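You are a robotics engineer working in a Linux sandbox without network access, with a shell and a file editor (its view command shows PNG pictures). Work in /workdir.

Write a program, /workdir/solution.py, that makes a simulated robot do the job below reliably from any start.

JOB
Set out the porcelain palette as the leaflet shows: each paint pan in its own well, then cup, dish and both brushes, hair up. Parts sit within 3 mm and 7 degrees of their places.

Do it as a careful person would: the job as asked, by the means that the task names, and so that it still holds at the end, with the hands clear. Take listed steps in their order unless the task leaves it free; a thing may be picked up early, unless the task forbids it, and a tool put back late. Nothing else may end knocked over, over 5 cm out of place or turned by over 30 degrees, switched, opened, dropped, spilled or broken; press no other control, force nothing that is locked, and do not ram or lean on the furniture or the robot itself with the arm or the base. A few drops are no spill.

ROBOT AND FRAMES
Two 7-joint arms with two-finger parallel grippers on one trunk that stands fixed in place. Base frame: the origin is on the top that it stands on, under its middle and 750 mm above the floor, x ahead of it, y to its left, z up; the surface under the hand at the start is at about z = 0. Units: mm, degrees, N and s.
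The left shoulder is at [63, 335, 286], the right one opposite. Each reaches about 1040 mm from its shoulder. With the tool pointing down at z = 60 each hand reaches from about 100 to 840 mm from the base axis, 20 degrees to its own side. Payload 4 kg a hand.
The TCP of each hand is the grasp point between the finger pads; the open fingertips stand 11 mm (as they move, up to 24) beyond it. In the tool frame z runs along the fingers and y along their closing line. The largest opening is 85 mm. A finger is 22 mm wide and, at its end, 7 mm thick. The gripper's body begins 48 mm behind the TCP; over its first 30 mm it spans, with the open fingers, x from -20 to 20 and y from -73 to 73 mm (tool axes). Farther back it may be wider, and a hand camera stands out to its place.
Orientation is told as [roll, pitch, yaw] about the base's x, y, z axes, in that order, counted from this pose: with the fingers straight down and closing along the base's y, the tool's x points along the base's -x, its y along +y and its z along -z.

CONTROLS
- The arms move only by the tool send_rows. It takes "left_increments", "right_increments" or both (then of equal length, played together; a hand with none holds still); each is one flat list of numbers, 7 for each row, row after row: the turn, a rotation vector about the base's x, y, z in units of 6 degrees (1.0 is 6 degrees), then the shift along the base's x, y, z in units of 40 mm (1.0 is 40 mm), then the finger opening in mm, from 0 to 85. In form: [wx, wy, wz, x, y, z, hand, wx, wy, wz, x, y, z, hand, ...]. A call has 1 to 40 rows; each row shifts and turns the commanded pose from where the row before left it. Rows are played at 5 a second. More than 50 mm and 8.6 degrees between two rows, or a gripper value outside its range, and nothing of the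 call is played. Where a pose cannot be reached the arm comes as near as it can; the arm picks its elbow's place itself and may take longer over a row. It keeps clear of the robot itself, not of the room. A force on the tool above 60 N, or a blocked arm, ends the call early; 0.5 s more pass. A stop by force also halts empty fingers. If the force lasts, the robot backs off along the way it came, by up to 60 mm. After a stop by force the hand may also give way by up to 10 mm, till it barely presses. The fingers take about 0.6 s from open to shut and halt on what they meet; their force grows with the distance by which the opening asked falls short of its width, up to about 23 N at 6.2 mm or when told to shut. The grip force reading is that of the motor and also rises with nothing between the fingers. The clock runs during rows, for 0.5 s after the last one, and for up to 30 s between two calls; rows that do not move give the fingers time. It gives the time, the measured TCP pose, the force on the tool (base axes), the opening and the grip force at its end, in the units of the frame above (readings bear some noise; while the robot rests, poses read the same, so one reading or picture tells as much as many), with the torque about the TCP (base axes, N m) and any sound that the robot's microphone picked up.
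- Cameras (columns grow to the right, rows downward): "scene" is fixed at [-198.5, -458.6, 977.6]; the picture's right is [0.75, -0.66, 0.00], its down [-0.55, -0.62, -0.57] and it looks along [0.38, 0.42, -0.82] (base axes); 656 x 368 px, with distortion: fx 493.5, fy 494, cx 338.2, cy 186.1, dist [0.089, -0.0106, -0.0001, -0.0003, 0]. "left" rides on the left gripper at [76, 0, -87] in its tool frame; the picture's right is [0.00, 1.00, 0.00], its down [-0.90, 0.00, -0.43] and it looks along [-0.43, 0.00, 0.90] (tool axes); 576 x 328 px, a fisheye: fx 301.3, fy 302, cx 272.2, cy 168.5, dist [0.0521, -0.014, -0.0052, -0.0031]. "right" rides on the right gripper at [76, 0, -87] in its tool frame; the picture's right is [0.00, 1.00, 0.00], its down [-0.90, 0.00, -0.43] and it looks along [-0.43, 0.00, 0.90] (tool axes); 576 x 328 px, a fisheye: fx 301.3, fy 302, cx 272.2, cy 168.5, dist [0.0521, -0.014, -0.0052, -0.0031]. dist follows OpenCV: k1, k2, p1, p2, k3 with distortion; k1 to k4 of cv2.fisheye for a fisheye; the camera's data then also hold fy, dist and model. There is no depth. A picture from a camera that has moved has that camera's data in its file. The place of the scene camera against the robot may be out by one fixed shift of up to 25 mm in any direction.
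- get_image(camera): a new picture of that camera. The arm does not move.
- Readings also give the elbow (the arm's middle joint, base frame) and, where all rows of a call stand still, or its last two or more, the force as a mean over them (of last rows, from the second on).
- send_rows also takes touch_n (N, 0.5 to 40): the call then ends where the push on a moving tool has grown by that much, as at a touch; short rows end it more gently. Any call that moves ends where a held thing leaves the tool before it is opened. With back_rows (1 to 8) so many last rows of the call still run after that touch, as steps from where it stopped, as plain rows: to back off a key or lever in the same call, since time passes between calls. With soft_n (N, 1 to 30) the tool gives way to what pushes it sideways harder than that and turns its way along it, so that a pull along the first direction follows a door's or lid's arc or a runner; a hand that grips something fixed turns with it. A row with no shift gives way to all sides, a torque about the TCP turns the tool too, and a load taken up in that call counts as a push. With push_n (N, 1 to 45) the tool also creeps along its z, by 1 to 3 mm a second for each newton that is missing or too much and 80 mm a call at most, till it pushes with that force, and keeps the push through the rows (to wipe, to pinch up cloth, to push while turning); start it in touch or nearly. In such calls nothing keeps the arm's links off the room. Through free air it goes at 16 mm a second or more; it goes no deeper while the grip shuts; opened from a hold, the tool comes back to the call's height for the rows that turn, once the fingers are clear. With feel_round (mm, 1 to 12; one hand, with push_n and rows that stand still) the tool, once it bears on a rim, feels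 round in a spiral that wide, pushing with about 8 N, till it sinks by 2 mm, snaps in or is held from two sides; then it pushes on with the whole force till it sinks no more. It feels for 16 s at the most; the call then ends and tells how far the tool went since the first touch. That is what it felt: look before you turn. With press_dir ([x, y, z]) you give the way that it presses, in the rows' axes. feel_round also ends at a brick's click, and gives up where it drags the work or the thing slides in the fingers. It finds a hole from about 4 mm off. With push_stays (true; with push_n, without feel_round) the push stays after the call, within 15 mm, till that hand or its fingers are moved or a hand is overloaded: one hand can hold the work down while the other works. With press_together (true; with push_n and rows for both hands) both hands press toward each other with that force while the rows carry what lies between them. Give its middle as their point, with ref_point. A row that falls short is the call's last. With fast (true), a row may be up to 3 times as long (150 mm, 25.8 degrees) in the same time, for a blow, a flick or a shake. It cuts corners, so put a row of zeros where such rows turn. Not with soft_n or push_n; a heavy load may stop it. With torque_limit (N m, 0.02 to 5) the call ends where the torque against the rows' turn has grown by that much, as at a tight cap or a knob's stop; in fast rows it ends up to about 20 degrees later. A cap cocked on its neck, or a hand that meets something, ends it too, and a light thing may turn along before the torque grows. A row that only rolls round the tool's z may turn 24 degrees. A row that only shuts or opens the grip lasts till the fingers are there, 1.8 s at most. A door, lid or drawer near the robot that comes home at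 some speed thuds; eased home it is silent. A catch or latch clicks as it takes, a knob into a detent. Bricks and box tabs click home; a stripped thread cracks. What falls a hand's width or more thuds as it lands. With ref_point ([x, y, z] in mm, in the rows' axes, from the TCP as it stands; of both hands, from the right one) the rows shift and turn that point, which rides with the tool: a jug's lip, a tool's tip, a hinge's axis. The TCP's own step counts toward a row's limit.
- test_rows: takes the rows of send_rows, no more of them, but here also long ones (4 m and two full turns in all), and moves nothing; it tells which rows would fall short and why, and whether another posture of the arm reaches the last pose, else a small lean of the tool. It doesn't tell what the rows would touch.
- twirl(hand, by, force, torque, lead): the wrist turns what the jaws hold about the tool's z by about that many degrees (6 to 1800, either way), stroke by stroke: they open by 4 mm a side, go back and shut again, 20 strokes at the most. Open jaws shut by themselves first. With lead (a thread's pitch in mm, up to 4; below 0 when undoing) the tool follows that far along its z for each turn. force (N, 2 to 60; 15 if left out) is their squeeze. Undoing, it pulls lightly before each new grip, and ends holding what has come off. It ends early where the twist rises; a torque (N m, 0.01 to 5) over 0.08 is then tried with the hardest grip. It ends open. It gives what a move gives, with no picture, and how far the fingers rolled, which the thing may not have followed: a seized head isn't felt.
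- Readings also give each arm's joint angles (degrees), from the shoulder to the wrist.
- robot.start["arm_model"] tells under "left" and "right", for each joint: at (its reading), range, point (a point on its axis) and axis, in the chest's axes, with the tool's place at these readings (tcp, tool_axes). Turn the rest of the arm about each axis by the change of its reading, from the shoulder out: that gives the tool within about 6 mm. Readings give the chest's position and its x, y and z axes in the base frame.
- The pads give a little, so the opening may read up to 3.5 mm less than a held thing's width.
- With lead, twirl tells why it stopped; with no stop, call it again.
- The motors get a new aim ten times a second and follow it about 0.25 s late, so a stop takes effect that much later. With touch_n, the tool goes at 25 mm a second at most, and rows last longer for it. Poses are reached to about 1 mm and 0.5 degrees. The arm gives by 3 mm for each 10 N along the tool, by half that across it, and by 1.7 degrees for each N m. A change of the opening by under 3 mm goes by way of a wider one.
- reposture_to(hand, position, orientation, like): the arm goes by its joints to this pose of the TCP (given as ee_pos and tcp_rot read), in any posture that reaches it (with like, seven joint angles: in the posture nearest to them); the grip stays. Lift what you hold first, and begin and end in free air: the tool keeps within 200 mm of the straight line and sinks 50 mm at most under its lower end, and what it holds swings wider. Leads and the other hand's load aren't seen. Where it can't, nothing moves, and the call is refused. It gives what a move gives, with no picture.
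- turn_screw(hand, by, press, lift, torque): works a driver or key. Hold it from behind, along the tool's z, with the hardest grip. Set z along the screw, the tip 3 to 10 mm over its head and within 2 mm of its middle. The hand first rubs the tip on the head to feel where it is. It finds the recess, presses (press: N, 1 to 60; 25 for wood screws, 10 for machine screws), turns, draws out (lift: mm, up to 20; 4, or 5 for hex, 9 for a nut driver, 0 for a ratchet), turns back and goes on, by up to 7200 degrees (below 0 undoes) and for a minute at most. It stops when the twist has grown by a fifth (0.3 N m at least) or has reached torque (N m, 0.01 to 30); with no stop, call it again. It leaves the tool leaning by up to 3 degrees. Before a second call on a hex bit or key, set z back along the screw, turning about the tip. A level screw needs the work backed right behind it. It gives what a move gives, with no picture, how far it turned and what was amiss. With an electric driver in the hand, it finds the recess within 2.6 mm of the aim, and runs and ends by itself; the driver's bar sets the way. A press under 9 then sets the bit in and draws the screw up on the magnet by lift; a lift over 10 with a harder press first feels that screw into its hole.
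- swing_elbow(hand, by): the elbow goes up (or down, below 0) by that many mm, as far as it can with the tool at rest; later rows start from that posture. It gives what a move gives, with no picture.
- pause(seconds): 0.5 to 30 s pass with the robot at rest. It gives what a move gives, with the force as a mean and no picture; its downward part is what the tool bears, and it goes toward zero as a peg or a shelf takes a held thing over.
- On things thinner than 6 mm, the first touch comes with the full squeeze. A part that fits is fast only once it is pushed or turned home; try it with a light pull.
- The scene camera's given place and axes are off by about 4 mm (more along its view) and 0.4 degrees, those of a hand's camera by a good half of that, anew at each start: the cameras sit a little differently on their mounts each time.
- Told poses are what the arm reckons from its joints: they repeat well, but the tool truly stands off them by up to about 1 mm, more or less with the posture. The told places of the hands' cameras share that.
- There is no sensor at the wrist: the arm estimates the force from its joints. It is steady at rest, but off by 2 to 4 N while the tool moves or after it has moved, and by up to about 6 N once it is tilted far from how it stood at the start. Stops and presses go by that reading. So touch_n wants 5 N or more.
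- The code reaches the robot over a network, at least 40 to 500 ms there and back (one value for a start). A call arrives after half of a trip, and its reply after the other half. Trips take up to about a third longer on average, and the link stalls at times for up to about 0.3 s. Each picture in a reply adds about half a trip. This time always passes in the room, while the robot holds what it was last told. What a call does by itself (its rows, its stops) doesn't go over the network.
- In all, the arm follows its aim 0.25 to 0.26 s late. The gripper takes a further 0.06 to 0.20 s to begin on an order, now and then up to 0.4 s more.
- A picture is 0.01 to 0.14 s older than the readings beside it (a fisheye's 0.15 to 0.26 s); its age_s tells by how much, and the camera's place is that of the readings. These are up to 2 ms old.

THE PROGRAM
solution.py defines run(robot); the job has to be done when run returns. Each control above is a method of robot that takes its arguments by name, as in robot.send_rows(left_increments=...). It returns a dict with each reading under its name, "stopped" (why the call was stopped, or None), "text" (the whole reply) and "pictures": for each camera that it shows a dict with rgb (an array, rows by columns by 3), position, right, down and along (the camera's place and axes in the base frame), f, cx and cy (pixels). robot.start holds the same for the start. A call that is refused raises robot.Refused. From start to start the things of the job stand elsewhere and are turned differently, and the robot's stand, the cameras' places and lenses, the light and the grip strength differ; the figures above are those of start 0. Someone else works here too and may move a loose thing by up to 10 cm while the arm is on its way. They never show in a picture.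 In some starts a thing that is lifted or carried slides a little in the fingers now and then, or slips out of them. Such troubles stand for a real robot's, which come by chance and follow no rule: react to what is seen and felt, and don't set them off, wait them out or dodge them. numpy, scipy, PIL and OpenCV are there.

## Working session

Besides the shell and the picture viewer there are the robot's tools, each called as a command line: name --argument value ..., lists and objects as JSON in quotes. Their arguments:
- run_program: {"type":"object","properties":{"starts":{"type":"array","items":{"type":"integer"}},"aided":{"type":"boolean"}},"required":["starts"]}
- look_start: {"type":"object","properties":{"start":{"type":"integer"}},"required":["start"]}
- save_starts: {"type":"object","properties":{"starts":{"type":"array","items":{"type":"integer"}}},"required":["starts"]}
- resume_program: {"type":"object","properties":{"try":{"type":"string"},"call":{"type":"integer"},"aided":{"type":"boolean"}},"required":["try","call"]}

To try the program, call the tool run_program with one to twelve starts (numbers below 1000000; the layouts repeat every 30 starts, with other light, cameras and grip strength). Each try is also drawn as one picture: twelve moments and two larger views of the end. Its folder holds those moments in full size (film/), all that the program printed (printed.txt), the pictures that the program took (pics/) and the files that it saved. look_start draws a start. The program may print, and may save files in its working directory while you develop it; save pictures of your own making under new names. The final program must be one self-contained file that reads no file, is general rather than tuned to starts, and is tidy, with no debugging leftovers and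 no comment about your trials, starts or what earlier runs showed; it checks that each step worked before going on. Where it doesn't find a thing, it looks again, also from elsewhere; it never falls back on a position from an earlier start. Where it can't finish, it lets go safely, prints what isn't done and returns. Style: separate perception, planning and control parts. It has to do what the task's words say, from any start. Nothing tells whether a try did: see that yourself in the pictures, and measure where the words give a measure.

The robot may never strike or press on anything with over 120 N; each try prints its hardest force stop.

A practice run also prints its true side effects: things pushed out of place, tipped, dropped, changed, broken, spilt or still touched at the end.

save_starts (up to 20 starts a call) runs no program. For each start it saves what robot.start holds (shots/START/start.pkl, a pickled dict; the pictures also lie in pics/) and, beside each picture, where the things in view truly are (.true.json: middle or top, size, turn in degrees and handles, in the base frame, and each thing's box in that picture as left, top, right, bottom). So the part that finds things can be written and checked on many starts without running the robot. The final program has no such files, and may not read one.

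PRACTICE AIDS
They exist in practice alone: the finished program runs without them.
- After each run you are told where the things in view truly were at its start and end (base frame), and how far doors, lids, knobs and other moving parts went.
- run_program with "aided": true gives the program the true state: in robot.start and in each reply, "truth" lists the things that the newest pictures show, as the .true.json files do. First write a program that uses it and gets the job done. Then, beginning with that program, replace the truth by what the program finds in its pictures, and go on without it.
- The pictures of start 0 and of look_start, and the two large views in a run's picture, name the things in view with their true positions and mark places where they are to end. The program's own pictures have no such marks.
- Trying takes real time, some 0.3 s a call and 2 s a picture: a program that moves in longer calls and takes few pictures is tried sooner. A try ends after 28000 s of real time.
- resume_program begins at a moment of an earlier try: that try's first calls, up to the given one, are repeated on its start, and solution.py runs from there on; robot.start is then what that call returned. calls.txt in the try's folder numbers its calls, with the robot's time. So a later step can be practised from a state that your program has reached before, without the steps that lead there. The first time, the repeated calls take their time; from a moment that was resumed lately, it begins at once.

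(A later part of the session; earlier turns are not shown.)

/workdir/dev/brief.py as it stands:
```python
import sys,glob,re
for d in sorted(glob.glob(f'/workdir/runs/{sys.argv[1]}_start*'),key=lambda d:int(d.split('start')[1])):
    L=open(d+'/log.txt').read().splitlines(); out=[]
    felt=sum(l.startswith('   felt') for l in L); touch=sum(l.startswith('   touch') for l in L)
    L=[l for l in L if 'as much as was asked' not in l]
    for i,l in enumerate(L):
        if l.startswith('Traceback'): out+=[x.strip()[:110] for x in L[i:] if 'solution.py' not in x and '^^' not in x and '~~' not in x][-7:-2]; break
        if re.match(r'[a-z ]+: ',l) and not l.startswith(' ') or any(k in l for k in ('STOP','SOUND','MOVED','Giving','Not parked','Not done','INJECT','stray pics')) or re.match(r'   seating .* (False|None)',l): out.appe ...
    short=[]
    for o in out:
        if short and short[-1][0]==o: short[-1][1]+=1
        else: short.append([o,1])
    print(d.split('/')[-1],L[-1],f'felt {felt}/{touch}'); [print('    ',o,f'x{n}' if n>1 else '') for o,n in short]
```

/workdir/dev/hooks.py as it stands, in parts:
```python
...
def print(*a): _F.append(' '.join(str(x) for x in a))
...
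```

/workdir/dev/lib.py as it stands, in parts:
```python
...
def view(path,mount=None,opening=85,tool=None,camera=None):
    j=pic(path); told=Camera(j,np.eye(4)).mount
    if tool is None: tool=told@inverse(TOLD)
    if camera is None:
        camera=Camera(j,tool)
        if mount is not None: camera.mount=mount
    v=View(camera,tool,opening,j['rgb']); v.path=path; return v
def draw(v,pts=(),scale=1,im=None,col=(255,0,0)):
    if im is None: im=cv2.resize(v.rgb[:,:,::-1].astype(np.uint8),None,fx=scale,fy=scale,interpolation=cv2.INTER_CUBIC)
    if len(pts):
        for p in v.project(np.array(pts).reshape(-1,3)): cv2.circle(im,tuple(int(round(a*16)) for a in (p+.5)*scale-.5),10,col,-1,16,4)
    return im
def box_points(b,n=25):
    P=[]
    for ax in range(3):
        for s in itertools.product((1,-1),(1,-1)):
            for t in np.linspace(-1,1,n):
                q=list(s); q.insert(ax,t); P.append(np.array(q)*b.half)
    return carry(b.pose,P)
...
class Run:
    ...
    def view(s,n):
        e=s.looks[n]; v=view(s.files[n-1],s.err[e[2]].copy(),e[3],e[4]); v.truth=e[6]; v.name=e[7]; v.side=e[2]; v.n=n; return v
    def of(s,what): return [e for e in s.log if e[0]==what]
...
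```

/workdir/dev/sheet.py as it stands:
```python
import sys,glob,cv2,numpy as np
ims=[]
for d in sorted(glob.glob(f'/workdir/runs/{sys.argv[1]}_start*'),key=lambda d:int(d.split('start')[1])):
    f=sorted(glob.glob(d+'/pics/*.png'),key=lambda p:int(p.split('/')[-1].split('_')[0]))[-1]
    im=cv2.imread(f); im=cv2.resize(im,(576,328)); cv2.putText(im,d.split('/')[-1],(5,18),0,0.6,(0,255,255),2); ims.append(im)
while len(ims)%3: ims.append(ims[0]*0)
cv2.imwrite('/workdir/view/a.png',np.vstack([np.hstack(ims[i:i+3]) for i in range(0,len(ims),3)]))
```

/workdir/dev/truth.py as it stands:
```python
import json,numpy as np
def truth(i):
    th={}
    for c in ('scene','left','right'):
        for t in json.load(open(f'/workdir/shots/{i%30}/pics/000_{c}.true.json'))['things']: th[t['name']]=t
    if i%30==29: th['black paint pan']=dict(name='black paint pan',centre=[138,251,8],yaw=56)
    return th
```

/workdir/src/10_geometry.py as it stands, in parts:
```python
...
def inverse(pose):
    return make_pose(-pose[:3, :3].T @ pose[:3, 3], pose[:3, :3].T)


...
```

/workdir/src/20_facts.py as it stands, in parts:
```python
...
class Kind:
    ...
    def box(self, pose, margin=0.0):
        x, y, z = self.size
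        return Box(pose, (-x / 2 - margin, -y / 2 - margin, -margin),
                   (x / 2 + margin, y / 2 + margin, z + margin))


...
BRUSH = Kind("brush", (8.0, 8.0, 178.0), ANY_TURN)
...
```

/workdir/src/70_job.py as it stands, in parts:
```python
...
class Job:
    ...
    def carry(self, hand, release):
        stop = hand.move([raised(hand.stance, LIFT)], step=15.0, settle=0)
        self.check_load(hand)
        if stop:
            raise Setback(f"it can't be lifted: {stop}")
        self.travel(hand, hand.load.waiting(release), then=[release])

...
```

run_program --starts '[83,84,85,86,87,88,89,90]' --aided true

```text
start 83: the program ran to its end; ended at 1095 s after 564 calls; force stops 0; side effects: none; picture: runs/016_start83/film.png
truly, at the start (base frame, mm): porcelain palette middle [412.0, 79.0, 23.0], turned -93.0 degrees; yellow paint pan middle [284.0, -104.0, 8.0], turned 95.0 degrees; orange paint pan middle [384.0, 263.0, 8.0], turned -84.0 degrees; red paint pan middle [278.0, -13.0, 8.0], turned -131.0 degrees; pink paint pan middle [209.0, 244.0, 8.0], turned 51.0 degrees; purple paint pan middle [523.0, 318.0, 8.0], turned 57.0 degrees; blue paint pan middle [232.0, 145.0, 8.0], turned -21.0 degrees; teal paint pan middle [444.0, 317.0, 8.0], turned 62.0 degrees; green paint pan middle [294.0, -404.0, 8.0], turned -156.0 degrees; ochre paint pan middle [381.0, -158.0, 8.0], turned -172.0 degrees; brown paint pan middle [176.0, -54.0, 8.0], turned 90.0 degrees; grey paint pan middle [110.0, 399.0, 8.0], turned -33.0 degrees; black paint pan middle [318.0, 415.0, 8.0], turned -3.0 degrees; water cup middle [457.0, 437.0, 25.0], turned -36.0 degrees; mixing dish middle [300.0, 329.0, 10.0], turned -4.0 degrees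; red mop brush middle [370.0, -284.0, 20.0], turned -58.0 degrees
truly, at the end (base frame, mm): porcelain palette middle [412.0, 79.0, 23.0], turned -93.0 degrees; yellow paint pan middle [408.0, 182.0, 17.0], turned 88.0 degrees; orange paint pan middle [406.0, 141.0, 17.0], turned -92.0 degrees; red paint pan middle [404.0, 100.0, 17.0], turned -92.0 degrees; pink paint pan middle [403.0, 59.0, 17.0], turned 88.0 degrees; purple paint pan middle [401.0, 18.0, 17.0], turned 88.0 degrees; blue paint pan middle [399.0, -23.0, 17.0], turned -92.0 degrees; teal paint pan middle [358.0, 184.0, 17.0], turned 88.0 degrees; green paint pan middle [356.0, 143.0, 17.0], turned -92.0 degrees; ochre paint pan middle [354.0, 102.0, 17.0], turned -93.0 degrees; brown paint pan middle [352.0, 61.0, 17.0], turned 88.0 degrees; grey paint pan middle [350.0, 20.0, 17.0], turned -92.0 degrees; black paint pan middle [348.0, -21.0, 17.0], turned -93.0 degrees; water cup middle [467.0, 168.0, 35.0], turned -37.0 degrees; mixing dish middle [465.0, 95.0, 20.0], turned -2.0 degrees; red mop brush middle [461.0, 20.0, 105.0], turned -135.0 degrees

start 84: the program ran to its end; ended at 975 s after 557 calls; force stops 0; side effects: none; picture: runs/016_start84/film.png
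truly, at the start (base frame, mm): porcelain palette middle [377.0, -92.0, 23.0], turned 7.0 degrees; yellow paint pan middle [374.0, -252.0, 8.0], turned -65.0 degrees; orange paint pan middle [240.0, 288.0, 8.0], turned -172.0 degrees; red paint pan middle [223.0, -334.0, 8.0], turned -179.0 degrees; pink paint pan middle [205.0, -134.0, 8.0], turned -28.0 degrees; purple paint pan middle [413.0, 249.0, 8.0], turned -55.0 degrees; blue paint pan middle [467.0, -242.0, 8.0], turned -165.0 degrees; teal paint pan middle [339.0, 278.0, 8.0], turned -128.0 degrees; green paint pan middle [187.0, -432.0, 8.0], turned 1.0 degrees; ochre paint pan middle [176.0, -65.0, 8.0], turned -68.0 degrees; brown paint pan middle [139.0, 12.0, 8.0], turned 148.0 degrees; grey paint pan middle [436.0, 157.0, 8.0], turned 103.0 degrees; black paint pan middle [463.0, 377.0, 8.0], turned 141.0 degrees; water cup middle [323.0, 89.0, 25.0], turned -157.0 degrees; mixing dish middle [203.0, 148.0, 10.0], turned -9.0 degrees; red mop brush middle [494.0, -399.0, 20.0], turned -57.0 degrees
truly, at the end (base frame, mm): porcelain palette middle [377.0, -94.0, 23.0], turned 7.0 degrees; yellow paint pan middle [277.0, -115.0, 17.0], turned 7.0 degrees; orange paint pan middle [317.0, -110.0, 17.0], turned -173.0 degrees; red paint pan middle [154.0, -315.0, 8.0], turned -36.0 degrees; pink paint pan middle [399.0, -99.0, 17.0], turned 7.0 degrees; purple paint pan middle [440.0, -95.0, 17.0], turned -173.0 degrees; blue paint pan middle [480.0, -89.0, 17.0], turned -173.0 degrees; teal paint pan middle [283.0, -166.0, 17.0], turned -173.0 degrees; green paint pan middle [324.0, -160.0, 17.0], turned 8.0 degrees; ochre paint pan middle [365.0, -156.0, 17.0], turned 7.0 degrees; brown paint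 pan middle [405.0, -150.0, 17.0], turned -173.0 degrees; grey paint pan middle [446.0, -145.0, 17.0], turned -173.0 degrees; black paint pan middle [487.0, -140.0, 17.0], turned 7.0 degrees; water cup middle [280.0, -54.0, 35.0], turned -150.0 degrees; mixing dish middle [353.0, -45.0, 20.0], turned 7.0 degrees; red mop brush middle [427.0, -36.0, 105.0], turned -150.0 degrees

start 85: the program ran to its end; ended at 689 s after 409 calls; force stops 0; side effects: none; picture: runs/016_start85/film.png
truly, at the start (base frame, mm): porcelain palette middle [340.0, -6.0, 23.0], turned -84.0 degrees; yellow paint pan middle [245.0, -262.0, 8.0], turned -7.0 degrees; orange paint pan middle [355.0, 188.0, 8.0], turned 6.0 degrees; red paint pan middle [146.0, -119.0, 8.0], turned 39.0 degrees; pink paint pan middle [154.0, -56.0, 8.0], turned -31.0 degrees; purple paint pan middle [291.0, 290.0, 8.0], turned -119.0 degrees; blue paint pan middle [440.0, -221.0, 8.0], turned -7.0 degrees; teal paint pan middle [167.0, 35.0, 8.0], turned 148.0 degrees; green paint pan middle [431.0, -473.0, 8.0], turned -145.0 degrees; ochre paint pan middle [287.0, -257.0, 8.0], turned 177.0 degrees; brown paint pan middle [250.0, -182.0, 8.0], turned 17.0 degrees; black paint pan middle [216.0, 330.0, 8.0], turned -40.0 degrees; water cup middle [349.0, 465.0, 25.0], turned 70.0 degrees; mixing dish middle [114.0, 126.0, 10.0], turned 141.0 degrees; red mop brush middle [335.0, -366.0, 20.0], turned -88.0 degrees; black quill brush middle [334.0, -316.0, 20.0], turned -88.0 degrees
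truly, at the end (base frame, mm): porcelain palette middle [340.0, -6.0, 23.0], turned -84.0 degrees; yellow paint pan middle [321.0, 95.0, 17.0], turned 96.0 degrees; orange paint pan middle [325.0, 54.0, 17.0], turned 96.0 degrees; red paint pan middle [330.0, 13.0, 17.0], turned 96.0 degrees; pink paint pan middle [334.0, -28.0, 17.0], turned -84.0 degrees; purple paint pan middle [338.0, -69.0, 17.0], turned -84.0 degrees; blue paint pan middle [343.0, -109.0, 17.0], turned -84.0 degrees; teal paint pan middle [269.0, 89.0, 17.0], turned 96.0 degrees; green paint pan middle [274.0, 48.0, 17.0], turned -84.0 degrees; ochre paint pan middle [278.0, 8.0, 17.0], turned -84.0 degrees; brown paint pan middle [283.0, -33.0, 17.0], turned 97.0 degrees; grey paint pan middle [288.0, -74.0, 17.0], turned -84.0 degrees; black paint pan middle [292.0, -114.0, 17.0], turned -84.0 degrees; water cup middle [382.0, 91.0, 35.0], turned 76.0 degrees; mixing dish middle [389.0, 17.0, 20.0], turned 96.0 degrees; red mop brush middle [397.0, -59.0, 105.0], turned -150.0 degrees

start 86: the program ran to its end; ended at 882 s after 471 calls; force stops 0; side effects: none; picture: runs/016_start86/film.png
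truly, at the start (base frame, mm): porcelain palette middle [332.0, -38.0, 23.0], turned -94.0 degrees; yellow paint pan middle [345.0, -260.0, 8.0], turned -33.0 degrees; orange paint pan middle [452.0, 254.0, 8.0], turned -51.0 degrees; red paint pan middle [136.0, -184.0, 8.0], turned -12.0 degrees; pink paint pan middle [221.0, 187.0, 8.0], turned 78.0 degrees; purple paint pan middle [244.0, 402.0, 8.0], turned -98.0 degrees; blue paint pan middle [158.0, 11.0, 8.0], turned -99.0 degrees; teal paint pan middle [424.0, 365.0, 8.0], turned 128.0 degrees; green paint pan middle [190.0, -100.0, 8.0], turned -129.0 degrees; ochre paint pan middle [482.0, -75.0, 8.0], turned -160.0 degrees; brown paint pan middle [390.0, -212.0, 8.0], turned -85.0 degrees; grey paint pan middle [360.0, 336.0, 8.0], turned 133.0 degrees; black paint pan middle [507.0, 209.0, 8.0], turned -101.0 degrees; water cup middle [378.0, 254.0, 25.0], turned -178.0 degrees; mixing dish middle [488.0, 146.0, 10.0], turned -88.0 degrees; red mop brush middle [271.0, -442.0, 20.0], turned -70.0 degrees
truly, at the end (base frame, mm): porcelain palette middle [332.0, -38.0, 23.0], turned -94.0 degrees; yellow paint pan middle [332.0, 65.0, 17.0], turned -94.0 degrees; orange paint pan middle [329.0, 24.0, 17.0], turned -94.0 degrees; red paint pan middle [325.0, -17.0, 17.0], turned -95.0 degrees; pink paint pan middle [322.0, -58.0, 17.0], turned 86.0 degrees; purple paint pan middle [319.0, -99.0, 17.0], turned -94.0 degrees; blue paint pan middle [316.0, -139.0, 17.0], turned -94.0 degrees; teal paint pan middle [280.0, 69.0, 17.0], turned 86.0 degrees; green paint pan middle [278.0, 28.0, 17.0], turned -95.0 degrees; ochre paint pan middle [274.0, -13.0, 17.0], turned -94.0 degrees; brown paint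 pan middle [271.0, -54.0, 17.0], turned -95.0 degrees; grey paint pan middle [268.0, -95.0, 17.0], turned 85.0 degrees; black paint pan middle [265.0, -136.0, 17.0], turned -94.0 degrees; water cup middle [390.0, 50.0, 35.0], turned 179.0 degrees; mixing dish middle [385.0, -24.0, 20.0], turned -95.0 degrees; red mop brush middle [379.0, -97.0, 105.0], turned -150.0 degrees

start 87: the program ran to its end; ended at 1007 s after 539 calls; force stops 0; side effects: none; picture: runs/016_start87/film.png
truly, at the start (base frame, mm): porcelain palette middle [239.0, 22.0, 23.0], turned -24.0 degrees; yellow paint pan middle [460.0, 160.0, 8.0], turned -138.0 degrees; orange paint pan middle [358.0, 474.0, 8.0], turned -80.0 degrees; red paint pan middle [515.0, -296.0, 8.0], turned -170.0 degrees; pink paint pan middle [345.0, 277.0, 8.0], turned 126.0 degrees; purple paint pan middle [384.0, 212.0, 8.0], turned 104.0 degrees; blue paint pan middle [370.0, -178.0, 8.0], turned 78.0 degrees; teal paint pan middle [281.0, 301.0, 8.0], turned 48.0 degrees; green paint pan middle [441.0, -155.0, 8.0], turned 17.0 degrees; ochre paint pan middle [449.0, 19.0, 8.0], turned -149.0 degrees; brown paint pan middle [215.0, -386.0, 8.0], turned 92.0 degrees; grey paint pan middle [258.0, 216.0, 8.0], turned -2.0 degrees; black paint pan middle [332.0, 221.0, 8.0], turned 68.0 degrees; water cup middle [390.0, 349.0, 25.0], turned -148.0 degrees; mixing dish middle [519.0, 383.0, 10.0], turned 34.0 degrees; red mop brush middle [282.0, -312.0, 20.0], turned -91.0 degrees
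truly, at the end (base frame, mm): porcelain palette middle [239.0, 22.0, 23.0], turned -24.0 degrees; yellow paint pan middle [142.0, 56.0, 17.0], turned 157.0 degrees; orange paint pan middle [179.0, 39.0, 17.0], turned 156.0 degrees; red paint pan middle [217.0, 23.0, 17.0], turned 156.0 degrees; pink paint pan middle [255.0, 7.0, 17.0], turned 156.0 degrees; purple paint pan middle [292.0, -10.0, 17.0], turned 156.0 degrees; blue paint pan middle [330.0, -27.0, 17.0], turned 156.0 degrees; teal paint pan middle [122.0, 9.0, 17.0], turned -24.0 degrees; green paint pan middle [159.0, -7.0, 17.0], turned -24.0 degrees; ochre paint pan middle [196.0, -24.0, 17.0], turned 156.0 degrees; brown paint pan middle [234.0, -40.0, 17.0], turned 156.0 degrees; grey paint pan middle [272.0, -57.0, 17.0], turned -24.0 degrees; black paint pan middle [309.0, -73.0, 17.0], turned 156.0 degrees; water cup middle [176.0, 106.0, 35.0], turned -142.0 degrees; mixing dish middle [244.0, 77.0, 20.0], turned 66.0 degrees; red mop brush middle [311.0, 44.0, 105.0], turned -120.0 degrees

start 88: the program ran to its end; ended at 1050 s after 618 calls; force stops 0; side effects: none; picture: runs/016_start88/film.png
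truly, at the start (base frame, mm): porcelain palette middle [321.0, 170.0, 23.0], turned -87.0 degrees; yellow paint pan middle [372.0, -4.0, 8.0], turned 27.0 degrees; orange paint pan middle [180.0, 230.0, 8.0], turned 141.0 degrees; red paint pan middle [351.0, -112.0, 8.0], turned -61.0 degrees; pink paint pan middle [217.0, 417.0, 8.0], turned -161.0 degrees; purple paint pan middle [450.0, 235.0, 8.0], turned 159.0 degrees; blue paint pan middle [178.0, 158.0, 8.0], turned -175.0 degrees; teal paint pan middle [361.0, 366.0, 8.0], turned 151.0 degrees; green paint pan middle [98.0, 68.0, 8.0], turned -21.0 degrees; ochre paint pan middle [170.0, -177.0, 8.0], turned -81.0 degrees; brown paint pan middle [278.0, -45.0, 8.0], turned 27.0 degrees; grey paint pan middle [292.0, 456.0, 8.0], turned 74.0 degrees; black paint pan middle [163.0, 381.0, 8.0], turned 101.0 degrees; water cup middle [480.0, 545.0, 25.0], turned -157.0 degrees; mixing dish middle [389.0, 471.0, 10.0], turned -51.0 degrees; red mop brush middle [303.0, -221.0, 20.0], turned -92.0 degrees
truly, at the end (base frame, mm): porcelain palette middle [321.0, 170.0, 23.0], turned -87.0 degrees; yellow paint pan middle [308.0, 272.0, 17.0], turned 93.0 degrees; orange paint pan middle [310.0, 231.0, 17.0], turned 93.0 degrees; red paint pan middle [312.0, 190.0, 17.0], turned 93.0 degrees; pink paint pan middle [314.0, 149.0, 17.0], turned 93.0 degrees; purple paint pan middle [315.0, 108.0, 17.0], turned 93.0 degrees; blue paint pan middle [317.0, 67.0, 17.0], turned 93.0 degrees; teal paint pan middle [257.0, 270.0, 17.0], turned 92.0 degrees; green paint pan middle [259.0, 229.0, 17.0], turned -87.0 degrees; ochre paint pan middle [261.0, 188.0, 17.0], turned -87.0 degrees; brown paint pan middle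 [263.0, 147.0, 17.0], turned -87.0 degrees; grey paint pan middle [265.0, 106.0, 17.0], turned 92.0 degrees; black paint pan middle [267.0, 65.0, 17.0], turned -87.0 degrees; water cup middle [368.0, 265.0, 35.0], turned -155.0 degrees; mixing dish middle [372.0, 190.0, 20.0], turned -87.0 degrees; red mop brush middle [376.0, 119.0, 105.0], turned -105.0 degrees

start 89: the program ran to its end; ended at 1586 s after 890 calls; force stops 0; side effects: none; picture: runs/016_start89/film.png
truly, at the start (base frame, mm): porcelain palette middle [284.0, 40.0, 23.0], turned 98.0 degrees; yellow paint pan middle [502.0, -424.0, 8.0], turned -31.0 degrees; orange paint pan middle [289.0, 254.0, 8.0], turned -82.0 degrees; red paint pan middle [437.0, -40.0, 8.0], turned -175.0 degrees; pink paint pan middle [601.0, 348.0, 8.0], turned -10.0 degrees; purple paint pan middle [174.0, 451.0, 8.0], turned 113.0 degrees; blue paint pan middle [426.0, -92.0, 8.0], turned -93.0 degrees; teal paint pan middle [56.0, 252.0, 8.0], turned 143.0 degrees; green paint pan middle [153.0, -165.0, 8.0], turned 18.0 degrees; ochre paint pan middle [306.0, -196.0, 8.0], turned 6.0 degrees; brown paint pan middle [542.0, -235.0, 8.0], turned -88.0 degrees; grey paint pan middle [462.0, 95.0, 8.0], turned -24.0 degrees; black paint pan middle [138.0, 251.0, 8.0], turned 56.0 degrees; water cup middle [337.0, 476.0, 25.0], turned 137.0 degrees; mixing dish middle [425.0, 268.0, 10.0], turned 116.0 degrees; red mop brush middle [322.0, -352.0, 20.0], turned -83.0 degrees
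truly, at the end (base frame, mm): porcelain palette middle [284.0, 40.0, 23.0], turned 98.0 degrees; yellow paint pan middle [308.0, -61.0, 17.0], turned -81.0 degrees; orange paint pan middle [302.0, -20.0, 17.0], turned -81.0 degrees; red paint pan middle [296.0, 21.0, 17.0], turned 98.0 degrees; pink paint pan middle [290.0, 61.0, 17.0], turned -82.0 degrees; purple paint pan middle [284.0, 102.0, 17.0], turned 99.0 degrees; blue paint pan middle [278.0, 142.0, 17.0], turned -82.0 degrees; teal paint pan middle [358.0, -53.0, 17.0], turned -82.0 degrees; green paint pan middle [352.0, -12.0, 17.0], turned 98.0 degrees; ochre paint pan middle [347.0, 28.0, 17.0], turned 98.0 degrees; brown paint pan middle [450.0, 0.0, 16.0], turned -104.0 degrees; grey paint pan middle [334.0, 110.0, 17.0], turned -81.0 degrees; black paint pan middle [328.0, 150.0, 17.0], turned 98.0 degrees; water cup middle [247.0, -59.0, 35.0], turned 130.0 degrees; mixing dish middle [236.0, 14.0, 20.0], turned 98.0 degrees; red mop brush middle [225.0, 88.0, 105.0], turned -120.0 degrees

start 90: the program ran to its end; ended at 2760 s after 1370 calls; force stops 0; side effects: none; picture: runs/016_start90/film.png
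truly, at the start (base frame, mm): porcelain palette middle [374.0, -24.0, 23.0], turned 75.0 degrees; yellow paint pan middle [134.0, -196.0, 8.0], turned -58.0 degrees; orange paint pan middle [180.0, 78.0, 8.0], turned 158.0 degrees; red paint pan middle [224.0, -80.0, 8.0], turned 33.0 degrees; pink paint pan middle [434.0, 258.0, 8.0], turned 6.0 degrees; purple paint pan middle [272.0, 207.0, 8.0], turned -92.0 degrees; blue paint pan middle [357.0, -258.0, 8.0], turned -115.0 degrees; teal paint pan middle [396.0, 193.0, 8.0], turned 62.0 degrees; green paint pan middle [443.0, -467.0, 8.0], turned 114.0 degrees; ochre paint pan middle [224.0, -169.0, 8.0], turned 96.0 degrees; brown paint pan middle [439.0, -212.0, 8.0], turned 144.0 degrees; grey paint pan middle [449.0, 154.0, 8.0], turned 91.0 degrees; black paint pan middle [76.0, 241.0, 8.0], turned -14.0 degrees; water cup middle [431.0, 393.0, 25.0], turned 83.0 degrees; mixing dish middle [326.0, 269.0, 10.0], turned 39.0 degrees; red mop brush middle [360.0, -406.0, 20.0], turned -98.0 degrees
truly, at the end (base frame, mm): porcelain palette middle [374.0, -24.0, 23.0], turned 75.0 degrees; yellow paint pan middle [356.0, -126.0, 17.0], turned -104.0 degrees; orange paint pan middle [367.0, -86.0, 17.0], turned -105.0 degrees; red paint pan middle [309.0, -99.0, 20.0], turned 53.0 degrees; pink paint pan middle [387.0, -7.0, 17.0], turned 76.0 degrees; purple paint pan middle [397.0, 33.0, 17.0], turned -105.0 degrees; blue paint pan middle [407.0, 73.0, 17.0], turned -104.0 degrees; teal paint pan middle [406.0, -139.0, 17.0], turned 76.0 degrees; green paint pan middle [415.0, -99.0, 17.0], turned 76.0 degrees; ochre paint pan middle [426.0, -60.0, 17.0], turned 75.0 degrees; brown paint pan middle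 [437.0, -20.0, 17.0], turned 76.0 degrees; grey paint pan middle [447.0, 20.0, 17.0], turned 76.0 degrees; black paint pan middle [457.0, 60.0, 17.0], turned -105.0 degrees; water cup middle [348.0, 169.0, 25.0], turned 72.0 degrees; mixing dish middle [320.0, -29.0, 20.0], turned 75.0 degrees; red mop brush middle [338.0, 43.0, 105.0], turned -119.0 degrees
```

```bash
cd /workdir && python3 dev/brief.py 016 | grep -v "seating" | cut -c1-190
```

```text
016_start83 END 1094.6 16 cpu 62 felt 0/16
     INJECT orange pan  [406.6 140.3  83.6  -2.2  -0.3] 0.0 
     orange pan: it slipped from the fingers 
     stray pics [30, 31, 32] False share 0.79 true ([376.0, 248.0, 8.0], 0) 
     INJECT grey pan tumble [170.9 365.7  83.2  17.2 -21.5] 0.0 
     grey pan: it slipped from the fingers 
     stray pics [72, 73, 74] False share 0.0 true ([174.0, 366.0, 8.0], 0) 
     grey pan: no hand can take it to its place 
     stray pics [75, 76, 77] False share 0.0 true ([174.0, 366.0, 8.0], 0) 
     grey pan: no hand can take it to its place 
     stray pics [78, 79, 80] False share 0.0 true ([174.0, 366.0, 8.0], 0) 
     grey pan: no hand can take it to its place 
     INJECT black brush  [404.9  -86.6  150.5   44.32  53.  ] 0.0 
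     black brush: it slipped from the fingers 
     stray pics [116, 117, 118] False share 0.88 true None 
016_start84 END 975.4 15 cpu 69 felt 2/15
     INJECT red pan  [ 279.   -235.4    85.4   -86.18   10.3 ] 0.0 
     red pan: it slipped from the fingers 
     stray pics [32, 33, 34] (array([ 153.51, -314.  ,   12.47]), 145) share 0.87 true ([154.0, -315.0, 8.0], 180) 
     red pan: no hand can take it to its place 
     stray pics [35, 36, 37] False share 0.04 true ([154.0, -315.0, 8.0], 180) 
     red pan: no hand can take it to its place 
     stray pics [38, 39, 40] False share 0.05 true ([154.0, -315.0, 8.0], 180) 
     red pan: no hand can take it to its place 
     INJECT brown pan  [303.1 -87.7  83.7 -97.7  -0.3] 0.0 
     brown pan: it slipped from the fingers 
     stray pics [70, 71, 72] False share 0.06 true ([216.0, -46.0, 8.0], 0) 
     red pan: no hand can take it to its place 
     stray pics [88, 89, 90] False share 0.05 true ([154.0, -315.0, 8.0], 180) 
     red pan: no hand can take it to its place 
     stray pics [91, 92, 93] False share 0.05 true ([154.0, -315.0, 8.0], 180) 
     red pan: no hand can take it to its place 
     red pan: no hand can take it to its place 
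     stray pics [96, 97, 98] False share 0.05 true ([154.0, -315.0, 8.0], 180) 
     red pan: no hand can take it to its place 
     stray pics [99, 100, 101] False share 0.04 true ([154.0, -315.0, 8.0], 180) 
     red pan: no hand can take it to its place 
     Not done: red pan 
016_start85 END 689.2 16 cpu 40 felt 0/15
     INJECT ochre pan  [278.1   7.8  84.5   6.1  -0.1] 0.0 
     ochre pan: it slipped from the fingers 
016_start86 END 881.9 15 cpu 66 felt 0/15
     INJECT black brush  [ 423.9  -190.2   155.2   135.26   60.1 ] 0.0 
     black brush: it slipped from the fingers 
     stray pics [91, 92, 93] (array([ 358.56, -127.91,   19.2 ]), 89) share 0.65 true None 
     black brush: no hand can take it to its place 
     stray pics [94, 95, 96] (array([ 358.09, -126.39,   18.32]), 90) share 0.53 true None 
     black brush: no hand can take it to its place 
     stray pics [97, 98, 99] (array([ 359.1 , -129.24,   18.26]), 90) share 0.48 true None 
     black brush: no hand can take it to its place 
     black brush: no hand can take it to its place 
     stray pics [102, 103, 104] (array([ 358.66, -130.38,   18.84]), 89) share 0.45 true None 
     black brush: no hand can take it to its place 
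     stray pics [105, 106, 107] (array([ 358.35, -127.64,   17.88]), 91) share 0.45 true None 
     black brush: no hand can take it to its place 
     black brush: no hand can take it to its place 
     stray pics [110, 111, 112] (array([ 358.84, -129.27,   17.91]), 90) share 0.52 true None 
     black brush: no hand can take it to its place 
     stray pics [113, 114, 115] (array([ 358.19, -128.1 ,   18.88]), 90) share 0.47 true None 
     black brush: no hand can take it to its place 
     Not done: black brush 
016_start87 END 1007.1 16 cpu 53 felt 0/16
     INJECT black pan  [308.6 -73.5  84.6  67.1  -0.2] 0.0 
     black pan: it slipped from the fingers 
     stray pics [73, 74, 75] (array([366.94, -87.65,  12.8 ]), 87) share 0.71 true ([368.0, -88.0, 11.0], 90) 
016_start88 END 1049.5 16 cpu 56 felt 0/16
     INJECT red pan tumble [ 351.   -112.3    88.2    27.63   25.7 ] 0.0 
     red pan: it slipped from the fingers 
     stray pics [31, 32, 33] False share 0.0 true ([404.0, -113.0, 8.0], 180) 
     red pan: close up, it has another colour 
     red pan: the fingers closed to 0.0 mm 
     stray pics [36, 37, 38] (array([ 459.73, -144.68,   11.36]), 159) share 0.67 true ([461.0, -146.0, 8.0], 180) 
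     red pan: the fingers closed to 15.6 mm 
     stray pics [40, 41, 42] (array([392.14, -49.67,  11.52]), 92) share 0.79 true ([393.0, -49.0, 11.0], 90) 
     INJECT dish  [382.2 353.5 111.9 -66.5  -0. ] 0.0 
     dish: it slipped from the fingers 
     stray pics [100, 101, 102] False share 0.64 true ([388.0, 460.0, 10.0], 0) 
     black brush: it has shifted in the fingers 
016_start89 END 1585.6 15 cpu 96 felt 0/15
     STOP right 157.5 stopped in row 17 (right hand): the held thing left the tool; the commanded pose is now the measured one [ 345.5 -135.1   82.7   18.8    0. ] 0.0 
     yellow pan: it slipped from the fingers 
     stray pics [23, 24, 25] False share 0.13 true ([393.0, -225.0, 8.0], 0) 
     STOP left 312.0 stopped in row 9 (left hand): the held thing left the tool; the commanded pose is now the measured one [223.4 308.   85.4  17.3 -19.9] 0.0 
     purple pan: it slipped from the fingers 
     stray pics [46, 47, 48] False share 0.84 true ([189.0, 400.0, 8.0], 0) 
     INJECT brown pan tumble [ 467.6  -118.8    92.9     4.46   65.  ] 0.0 
     brown pan: it slipped from the fingers 
     stray pics [73, 74, 75] (array([ 537.12, -113.69,   19.22]), 125) share 0.51 true ([537.0, -114.0, 18.0], 120) 
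     brown pan: it isn't where it was seen 
     stray pics [78, 79, 80] (array([458.68, -58.74,  17.55]), 93) share 0.78 true ([459.0, -59.0, 16.0], 90) 
     brown pan: it isn't where it was seen 
     stray pics [83, 84, 85] (array([450.01, -29.94,  17.4 ]), 91) share 0.8 true ([451.0, -30.0, 16.0], 90) 
     brown pan: it isn't where it was seen 
     stray pics [88, 89, 90] (array([450.99,  -0.22,  16.97]), 92) share 0.78 true ([451.0, 0.0, 16.0], 90) 
     brown pan: it isn't where it was seen 
     stray pics [103, 104, 105] (array([448.77,   0.12,  18.4 ]), 91) share 0.75 true ([449.0, 0.0, 16.0], 90) 
     brown pan: it isn't where it was seen 
     stray pics [108, 109, 110] (array([450.37,  -0.31,  18.2 ]), 93) share 0.8 true ([451.0, 0.0, 16.0], 90) 
     brown pan: it isn't where it was seen 
     stray pics [113, 114, 115] (array([451.28,  -0.38,  17.57]), 92) share 0.74 true ([452.0, -1.0, 16.0], 90) 
     brown pan: it isn't where it was seen 
     stray pics [118, 119, 120] (array([449.85,   0.56,  18.22]), 92) share 0.73 true ([451.0, 0.0, 16.0], 90) 
     brown pan: it isn't where it was seen 
     stray pics [125, 126, 127] (array([450.05,  -0.52,  16.61]), 91) share 0.82 true ([451.0, 0.0, 16.0], 90) 
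     brown pan: it isn't where it was seen 
     stray pics [130, 131, 132] (array([450.23,   0.25,  17.49]), 91) share 0.77 true ([451.0, 0.0, 16.0], 90) 
     brown pan: it isn't where it was seen 
     stray pics [135, 136, 137] (array([450.22,   0.59,  16.93]), 92) share 0.72 true ([451.0, 0.0, 16.0], 90) 
     brown pan: it isn't where it was seen 
     stray pics [140, 141, 142] (array([451.71,   0.15,  17.25]), 93) share 0.75 true ([452.0, -1.0, 16.0], 90) 
     STOP left 1396.4 stopped in row 5 (left hand): the held thing left the tool; the commanded pose is now the measured one [425.3 267.2  82.7 -63.7   0.1] 0.0 
     dish: it slipped from the fingers 
     stray pics [155, 156, 157] False share 0.64 true ([427.0, 269.0, 10.0], 0) 
     Not done: brown pan 
016_start90 END 2759.9 14 cpu 187 felt 0/14
     INJECT orange pan tumble [265.2    3.5   93.3   30.03  40.5 ] 0.0 
     orange pan: it slipped from the fingers 
     stray pics [27, 28, 29] (array([267.45, -13.31,  17.42]), 90) share 0.78 true ([268.0, -12.0, 18.0], 90) 
     orange pan: no hand can take it to its place 
     stray pics [30, 31, 32] (array([267.77, -13.51,  17.66]), 87) share 0.71 true ([268.0, -12.0, 18.0], 90) 
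     orange pan: no hand can take it to its place 
     stray pics [33, 34, 35] (array([267.53, -13.24,  17.49]), 88) share 0.7 true ([268.0, -12.0, 18.0], 90) 
     orange pan: no hand can take it to its place 
     INJECT red pan tumble [288.7  -64.3   93.2  -38.51  51.1 ] 0.0 
     red pan: it slipped from the fingers 
     stray pics [40, 41, 42] False share 0.08 true ([308.0, -98.0, 20.0], 90) 
     stray pics [43, 44, 45] False share 0.05 true ([308.0, -98.0, 20.0], 90) 
     stray pics [47, 48, 49] False share 0.09 true ([308.0, -98.0, 20.0], 90) 
     stray pics [50, 51, 52] False share 0.0 true ([308.0, -98.0, 20.0], 90) 
     stray pics [53, 54, 55] False share 0.0 true ([308.0, -98.0, 20.0], 90) 
     stray pics [57, 58, 59] False share 0.13 true ([308.0, -98.0, 20.0], 90) 
     stray pics [60, 61, 62] False share 0.14 true ([308.0, -98.0, 20.0], 90) 
     red pan: it isn't where it was seen 
     stray pics [65, 66, 67] False share 0.12 true ([308.0, -98.0, 20.0], 90) 
     stray pics [68, 69, 70] False share 0.05 true ([308.0, -98.0, 20.0], 90) 
     stray pics [71, 72, 73] False share 0.0 true ([308.0, -98.0, 20.0], 90) 
     stray pics [74, 75, 76] False share 0.0 true ([308.0, -98.0, 20.0], 90) 
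     stray pics [78, 79, 80] False share 0.09 true ([308.0, -98.0, 20.0], 90) 
     stray pics [83, 84, 85] False share 0.14 true ([308.0, -98.0, 20.0], 90) 
     stray pics [87, 88, 89] False share 0.2 true ([308.0, -98.0, 20.0], 90) 
     stray pics [91, 92, 93] (array([267.85, -13.2 ,  17.51]), 91) share 0.64 true ([308.0, -98.0, 20.0], 90) 
     red pan: no hand can take it to its place 
     stray pics [94, 95, 96] (array([267.84, -13.36,  17.27]), 92) share 0.71 true ([308.0, -98.0, 20.0], 90) 
     red pan: no hand can take it to its place 
     stray pics [97, 98, 99] (array([267.6 , -13.14,  17.71]), 90) share 0.6 true ([308.0, -98.0, 20.0], 90) 
     red pan: no hand can take it to its place 
     INJECT teal pan  [ 405.4 -139.3   84.2  -14.4   -0.2] 0.0 
     teal pan: it slipped from the fingers 
     stray pics [120, 121, 122] (array([ 404.81, -124.31,   22.59]), 3) share 0.66 true ([405.0, -124.0, 24.0], 0) 
     stray pics [156, 157, 158] (array([267.63, -13.73,  17.23]), 89) share 0.8 true ([268.0, -12.0, 18.0], 90) 
     orange pan: no hand can take it to its place 
     stray pics [159, 160, 161] (array([268.02, -13.24,  17.42]), 88) share 0.71 true ([268.0, -12.0, 18.0], 90) 
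     orange pan: no hand can take it to its place 
     stray pics [162, 163, 164] (array([267.94, -13.2 ,  17.8 ]), 87) share 0.71 true ([268.0, -12.0, 18.0], 90) 
     orange pan: no hand can take it to its place 
     stray pics [166, 167, 168] False share 0.08 true ([308.0, -98.0, 20.0], 90) 
     stray pics [169, 170, 171] False share 0.08 true ([308.0, -98.0, 20.0], 90) 
     stray pics [172, 173, 174] False share 0.0 true ([308.0, -98.0, 20.0], 90) 
     stray pics [175, 176, 177] False share 0.0 true ([308.0, -98.0, 20.0], 90) 
     stray pics [179, 180, 181] False share 0.07 true ([308.0, -98.0, 20.0], 90) 
     stray pics [183, 184, 185] (array([266.82, -13.92,  17.53]), 94) share 0.68 true ([308.0, -98.0, 20.0], 90) 
     red pan: no hand can take it to its place 
     stray pics [186, 187, 188] (array([267.26, -13.85,  16.67]), 89) share 0.62 true ([308.0, -98.0, 20.0], 90) 
     red pan: no hand can take it to its place 
     stray pics [189, 190, 191] (array([267.89, -13.55,  17.9 ]), 91) share 0.59 true ([308.0, -98.0, 20.0], 90) 
     red pan: no hand can take it to its place 
     stray pics [195, 196, 197] (array([268.13, -14.  ,  16.27]), 89) share 0.8 true ([268.0, -12.0, 18.0], 90) 
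     orange pan: no hand can take it to its place 
     stray pics [198, 199, 200] (array([267.63, -13.6 ,  17.26]), 88) share 0.71 true ([268.0, -12.0, 18.0], 90) 
     orange pan: the fingers closed to 16.8 mm 
     MOVED pic 201 orange paint pan [268.0, -12.0, 18.0] -20.0 -> [252.0, -9.0, 11.0] 149.0 90 
     stray pics [201, 202, 203] (array([250.89,  -9.91,  11.07]), 90) share 0.75 true ([252.0, -9.0, 11.0], 90) 
     MOVED pic 204 orange paint pan [252.0, -9.0, 11.0] 149.0 -> [254.0, 53.0, 8.0] -18.0 0 
     stray pics [209, 210, 211] False share 0.08 true ([308.0, -98.0, 20.0], 90) 
     stray pics [212, 213, 214] False share 0.09 true ([308.0, -98.0, 20.0], 90) 
     stray pics [215, 216, 217] False share 0.0 true ([308.0, -98.0, 20.0], 90) 
     stray pics [218, 219, 220] False share 0.0 true ([308.0, -98.0, 20.0], 90) 
     stray pics [221, 222, 223] False share 0.07 true ([308.0, -98.0, 20.0], 90) 
     stray pics [225, 226, 227] False share 0.08 true ([308.0, -98.0, 20.0], 90) 
     stray pics [229, 230, 231] False share 0.08 true ([308.0, -98.0, 20.0], 90) 
     stray pics [233, 234, 235] False share 0.13 true ([308.0, -98.0, 20.0], 90) 
     stray pics [237, 238, 239] False share 0.1 true ([308.0, -98.0, 20.0], 90) 
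     stray pics [242, 243] (array([-45.76, -76.  ,  15.86]), 93) share 0.3 true ([308.0, -98.0, 20.0], 90) 
     red pan: no hand can take it to its place 
     stray pics [244, 245, 246] False share 0.09 true ([308.0, -98.0, 20.0], 90) 
     red pan: no hand can take it to its place 
     stray pics [247, 248, 249] False share 0.1 true ([308.0, -98.0, 20.0], 90) 
     red pan: no hand can take it to its place 
     cup: the fingers closed to 0.0 mm 
     MOVED pic 253 water cup [431.0, 393.0, 25.0] 83.0 -> [411.0, 465.0, 25.0] 90.0 0 
     stray pics [253, 254, 255] False share 0.18 true ([411.0, 465.0, 25.0], 0) 
     cup: it doesn't go into its seat x4
     INJECT cup  [370.1 253.3 112.8   0.4   0.1] 0.0 
     cup: it slipped from the fingers 
     cup: it doesn't go into its seat x3
     STOP right 2481.4 stopped in row 5 (right hand): the held thing left the tool; the commanded pose is now the measured one [345.4 164.8 101.8 -30.    0. ] 0.0 
     cup: it slipped from the fingers 
     stray pics [287, 288, 289] False share 0.57 true ([347.0, 169.0, 25.0], 0) 
     cup: it doesn't go into its seat x2
     Not done: red pan, cup 
```

```bash
cd /workdir && cat dev/lib.py dev/t_reach.py; grep -n -A22 "INJECT grey" runs/016_start83/log.txt | grep -v "seating\|pal " | cut -c1-200; grep -A60 "INJECT brown" runs/016_start89/log.txt | grep "pick\|stray pics" | cut -c1-150
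```

```text
import glob,json,sys,time,pickle
sys.path.insert(0,'/workdir/dev')
exec(''.join(open(f).read() for f in sorted(glob.glob('/workdir/src/*.py'))),globals())
from truth import truth
from sheet import sheet
np.set_printoptions(suppress=True,precision=2,linewidth=200)
TOLD=make_pose((76,0,-87),Rotation.from_matrix(np.array([[0,1,0],[-.9042,0,-.427],[-.427,0,.9042]]).T).as_matrix())
def pic(path):
    path=path.replace('.png',''); j=json.load(open(path+'.json')); j['rgb']=cv2.imread(path+'.png')[:,:,::-1].copy(); return j
def view(path,mount=None,opening=85,tool=None,camera=None):
    j=pic(path); told=Camera(j,np.eye(4)).mount
    if tool is None: tool=told@inverse(TOLD)
    if camera is None:
        camera=Camera(j,tool)
        if mount is not None: camera.mount=mount
    v=View(camera,tool,opening,j['rgb']); v.path=path; return v
def draw(v,pts=(),scale=1,im=None,col=(255,0,0)):
    if im is None: im=cv2.resize(v.rgb[:,:,::-1].astype(np.uint8),None,fx=scale,fy=scale,interpolation=cv2.INTER_CUBIC)
    if len(pts):
        for p in v.project(np.array(pts).reshape(-1,3)): cv2.circle(im,tuple(int(round(a*16)) for a in (p+.5)*scale-.5),10,col,-1,16,4)
    return im
def box_points(b,n=25):
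    P=[]
    for ax in range(3):
        for s in itertools.product((1,-1),(1,-1)):
            for t in np.linspace(-1,1,n):
                q=list(s); q.insert(ax,t); P.append(np.array(q)*b.half)
    return carry(b.pose,P)
def outline_points(v,kind,pose,filled=()):
    sh=partial(palette_shape,filled) if kind is PALETTE else SHAPES[kind]
    return carry(pose,visible_edges(v,sh,pose,())[0][:,0])
class Run:
    def __init__(s,d):
        d='/workdir/runs/'+d; s.d=d; s.log,s.room=pickle.load(open(d+'/log.pkl','rb'))
        s.files=[f for f in sorted(glob.glob(d+'/pics/*.png'),key=lambda f:int(f.split('/')[-1].split('_')[0])) if '/000_' not in f and 'scene' not in f]
        s.looks={e[1]:e for e in s.log if e[0]=='look'}
        s.err={e[2]:e[5] for e in s.looks.values()}
    def view(s,n):
        e=s.looks[n]; v=view(s.files[n-1],s.err[e[2]].copy(),e[3],e[4]); v.truth=e[6]; v.name=e[7]; v.side=e[2]; v.n=n; return v
    def of(s,what): return [e for e in s.log if e[0]==what]
KINDS={k.name:k for k in (PAN,CUP,DISH,BRUSH)}
def crop(v,point,size,scale,sets):
    im=None
    for pts,col in sets: im=draw(v,pts,scale,im,col)
    if im is None: im=draw(v,(),scale)
    c=(v.project(np.array(point))*scale).astype(int); h=int(size*scale/2); im=cv2.copyMakeBorder(im,h,h,h,h,0)
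    return im[max(c[1],0):max(c[1],0)+2*h,max(c[0],0):max(c[0],0)+2*h].copy()
def six(a,b):
    d=inverse(a)@b; return np.r_[d[:3,3],Rotation.from_matrix(d[:3,:3]).as_rotvec(degrees=True)]
def world_at(r,e):
    W=World(*r.room); W.palette=e[5]; W.placed=list(e[6]); W.parts=[Part(KINDS[k],p,n,100,t,m,a) for k,p,n,m,t,a in e[7]]; W.rest=e[8]; return W
from lib import *
W=World((np.array([0,-700.]),np.array([730,700.])),shift(540,0),flat_pose(2000,2000,0,0))
now={s:parking_stance(s) for s in SIDES}; K=KINDS[sys.argv[1]] if len(sys.argv)>1 else PAN
def one(xy):
    n=0
    for yaw in range(0,90 if K is not BRUSH else 360,15 if K is not BRUSH else 60):
        f=flat_pose(*xy,0,yaw); p=Part(K,f if K is not BRUSH else lying(f,4),'x',100); P=Planner(W,p)
        if P.distances(np.array([[*xy,30.]]))[0]<5: return '#'
        n+=bool(P.grasps(p,now,True))
    return '.' if n==6 else str(n)
if __name__=='__main__':
    from multiprocessing import Pool
    xs=range(40,281,20); ys=range(0,581,20)
    R=Pool(2).map(one,[(x,y) for x in xs for y in ys]); occ=np.zeros((len(xs),len(ys)),int)
    for st in range(30):
        for n,t in truth(st).items():
            i,j=round((t['centre'][0]-40)/20),round(abs(t['centre'][1])/20)
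            if 0<=i<len(xs) and j<len(ys) and 'palette' not in n: occ[i,j]+=1
    for i,x in list(enumerate(xs))[::-1]: print(f'{x:4}',' '.join(R[i*len(ys):(i+1)*len(ys)]),' | ',''.join(str(o) if o else '.' for o in occ[i]))
    print('    ',''.join(f'{y:<10}' for y in ys[::5]))
99:   INJECT grey pan tumble [170.9 365.7  83.2  17.2 -21.5] 0.0
100-grey pan: it slipped from the fingers
101-   lost pic 71 [170.9 365.7  83.2  17.2 -21.5] {'name': 'grey paint pan', 'centre': [174.0, 366.0, 8.0], 'size': [21.0, 32.0, 16.0], 'yaw': -59.0, 'tilt': 0, 'foot_top_z': [0.0, 16.0]}
102-   stray pics [72, 73, 74] False share 0.0 true ([174.0, 366.0, 8.0], 0)
103-grey pan: no hand can take it to its place
104-   stray pics [75, 76, 77] False share 0.0 true ([174.0, 366.0, 8.0], 0)
105-grey pan: no hand can take it to its place
106-   stray pics [78, 79, 80] False share 0.0 true ([174.0, 366.0, 8.0], 0)
107-grey pan: no hand can take it to its place
108-black pan 660.5
109-   pick left [317.94 416.82  33.05  86.4  -10.  ] 43.0 pic 81 j3 16.6
110-   gripped pic 82 w 21.2 d [-0.98 -0.03  0.07] [ 0.   -0.01  0.  ] 26 26 true-est [ 1.26 -0.7  -0.13] tilt 0
111-   over seat pic 83 w 21.2 d [ 0.01 -0.02  0.01] [ 0.   -0.08 -0.  ] 25 26 true-est [ 0.27 -0.82  0.34] tilt 0
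113-   touch [ 0.08 -0.05  4.92 -0.01  0.04]
114-   again [ 0.31 -0.21  0.9   0.    0.14]
115-   over seat pic 84 w 20.8 d [-0.01  0.08 -0.03] [ 0. -0. -0.] 17 18 true-est [ 0.95 -0.41  0.36] tilt 0
116-   placed pic 85 (array([-0.26,  0.13,  7.5 ]), 0)
118-review 704.5
   stray pics [73, 74, 75] (array([ 537.12, -113.69,   19.22]), 125) share 0.51 true ([537.0, -114.0, 18.0], 120)
   pick left [ 527.69 -113.77   44.17    0.48   40.  ] 43.0 pic 75 j3 5.2
   stray pics [78, 79, 80] (array([458.68, -58.74,  17.55]), 93) share 0.78 true ([459.0, -59.0, 16.0], 90)
   pick left [458.68 -58.74  36.05  -0.34   0.  ] 43.0 pic 80 j3 -37.9
   stray pics [83, 84, 85] (array([450.01, -29.94,  17.4 ]), 91) share 0.8 true ([451.0, -30.0, 16.0], 90)
   pick left [450.01 -29.94  35.9    0.67   0.  ] 43.0 pic 85 j3 -41.2
   stray pics [88, 89, 90] (array([450.99,  -0.22,  16.97]), 92) share 0.78 true ([451.0, 0.0, 16.0], 90)
   pick left [450.99  -0.22  35.47  -0.13   0.  ] 43.0 pic 90 j3 -41.9
   pick right [462.6   94.42  31.5   66.27   0.  ] 43.0 pic 91 j3 -21.4
   pick right [139.45 250.33  33.05 -34.6  -10.  ] 43.0 pic 95 j3 -10.5
   stray pics [103, 104, 105] (array([448.77,   0.12,  18.4 ]), 91) share 0.75 true ([449.0, 0.0, 16.0], 90)
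   pick left [448.77   0.12  36.9   -2.3    0.  ] 43.0 pic 105 j3 -42.7
```

```bash
cd /workdir && cat > dev/t_x.py <<'EOF'
from lib import *
r=Run('016_start86'); e=[e for e in r.of('stray') if e[2]=='black brush'][1]
ims=[]
for n in e[1]:
    v=r.view(n); ims.append(draw(v,box_points(BRUSH.box(e[4]),12),1))
r2=Run('016_start90'); 
for n in (27,41,42): ims.append(draw(r2.view(n),(),1))
cv2.imwrite('/workdir/view/a.png',np.vstack([np.hstack(ims[:3]),np.hstack(ims[3:])]))
print(e[4], carry(inverse(e[5]),carry(e[4],[Z*0,Z*65,Z*178])))
EOF
cd dev && cp sheet.py endsheet.py && git status 2>/dev/null | head -1; ls; python3 t_x.py
```

```text
ba.py
ba2.py
brief.py
build.py
cam.py
colfit.py
collect.py
colors.pkl
colors.py
drops.py
e1.py
e_post.py
ed.py
endsheet.py
exp.py
explore_base.py
hooks.py
lib.py
lint.py
mont.py
seat.pkl
seatdata.py
sheet.py
t_brush.py
t_cal.py
t_crop.py
t_felt.py
t_held.py
t_plan.py
t_prof.py
t_reach.py
t_reg.py
t_room.py
t_seat.py
t_slide.py
t_spot.py
t_weak.py
t_x.py
truth.pyTraceback (most recent call last):
  File "/workdir/dev/t_x.py", line 1, in <module>
    from lib import *
  File "/workdir/dev/lib.py", line 5, in <module>
    from sheet import sheet
  File "/workdir/dev/sheet.py", line 3, in <module>
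    for d in sorted(glob.glob(f'/workdir/runs/{sys.argv[1]}_start*'),key=lambda d:int(d.split('start')[1])):
                                               ~~~~~~~~^^^
IndexError: list index out of range
```

```bash
cd /workdir/dev && grep -h -o "sheet([^)]*)" *.py | sort | uniq | head -8; cat > sheet.py <<'EOF'
import cv2,numpy as np
def sheet(ims,cols=3,path='/workdir/view/a.png'):
    ims=list(ims); h=max(i.shape[0] for i in ims); w=max(i.shape[1] for i in ims)
    ims=[cv2.copyMakeBorder(i,0,h-i.shape[0],0,w-i.shape[1],0) for i in ims]
    while len(ims)%cols: ims.append(ims[0]*0)
    cv2.imwrite(path,np.vstack([np.hstack(ims[i:i+cols]) for i in range(0,len(ims),cols)]))
EOF
python3 t_x.py
```

```text
sheet(ims,'/workdir/view/a.png',2)
sheet(ims,'/workdir/view/a.png',3)
sheet(ims,'/workdir/view/a.png',4,1,[f'{a} {b} {c}' for a,b,c in cases])
[[  -0.53   -0.85   -0.02  359.93]
 [  -0.01   -0.02    1.   -215.37]
 [  -0.85    0.53   -0.     18.6 ]
 [   0.      0.      0.      1.  ]] [[174.84  41.23  18.6 ]
 [110.15  34.94  18.39]
 [ -2.32  24.    18.03]]
```

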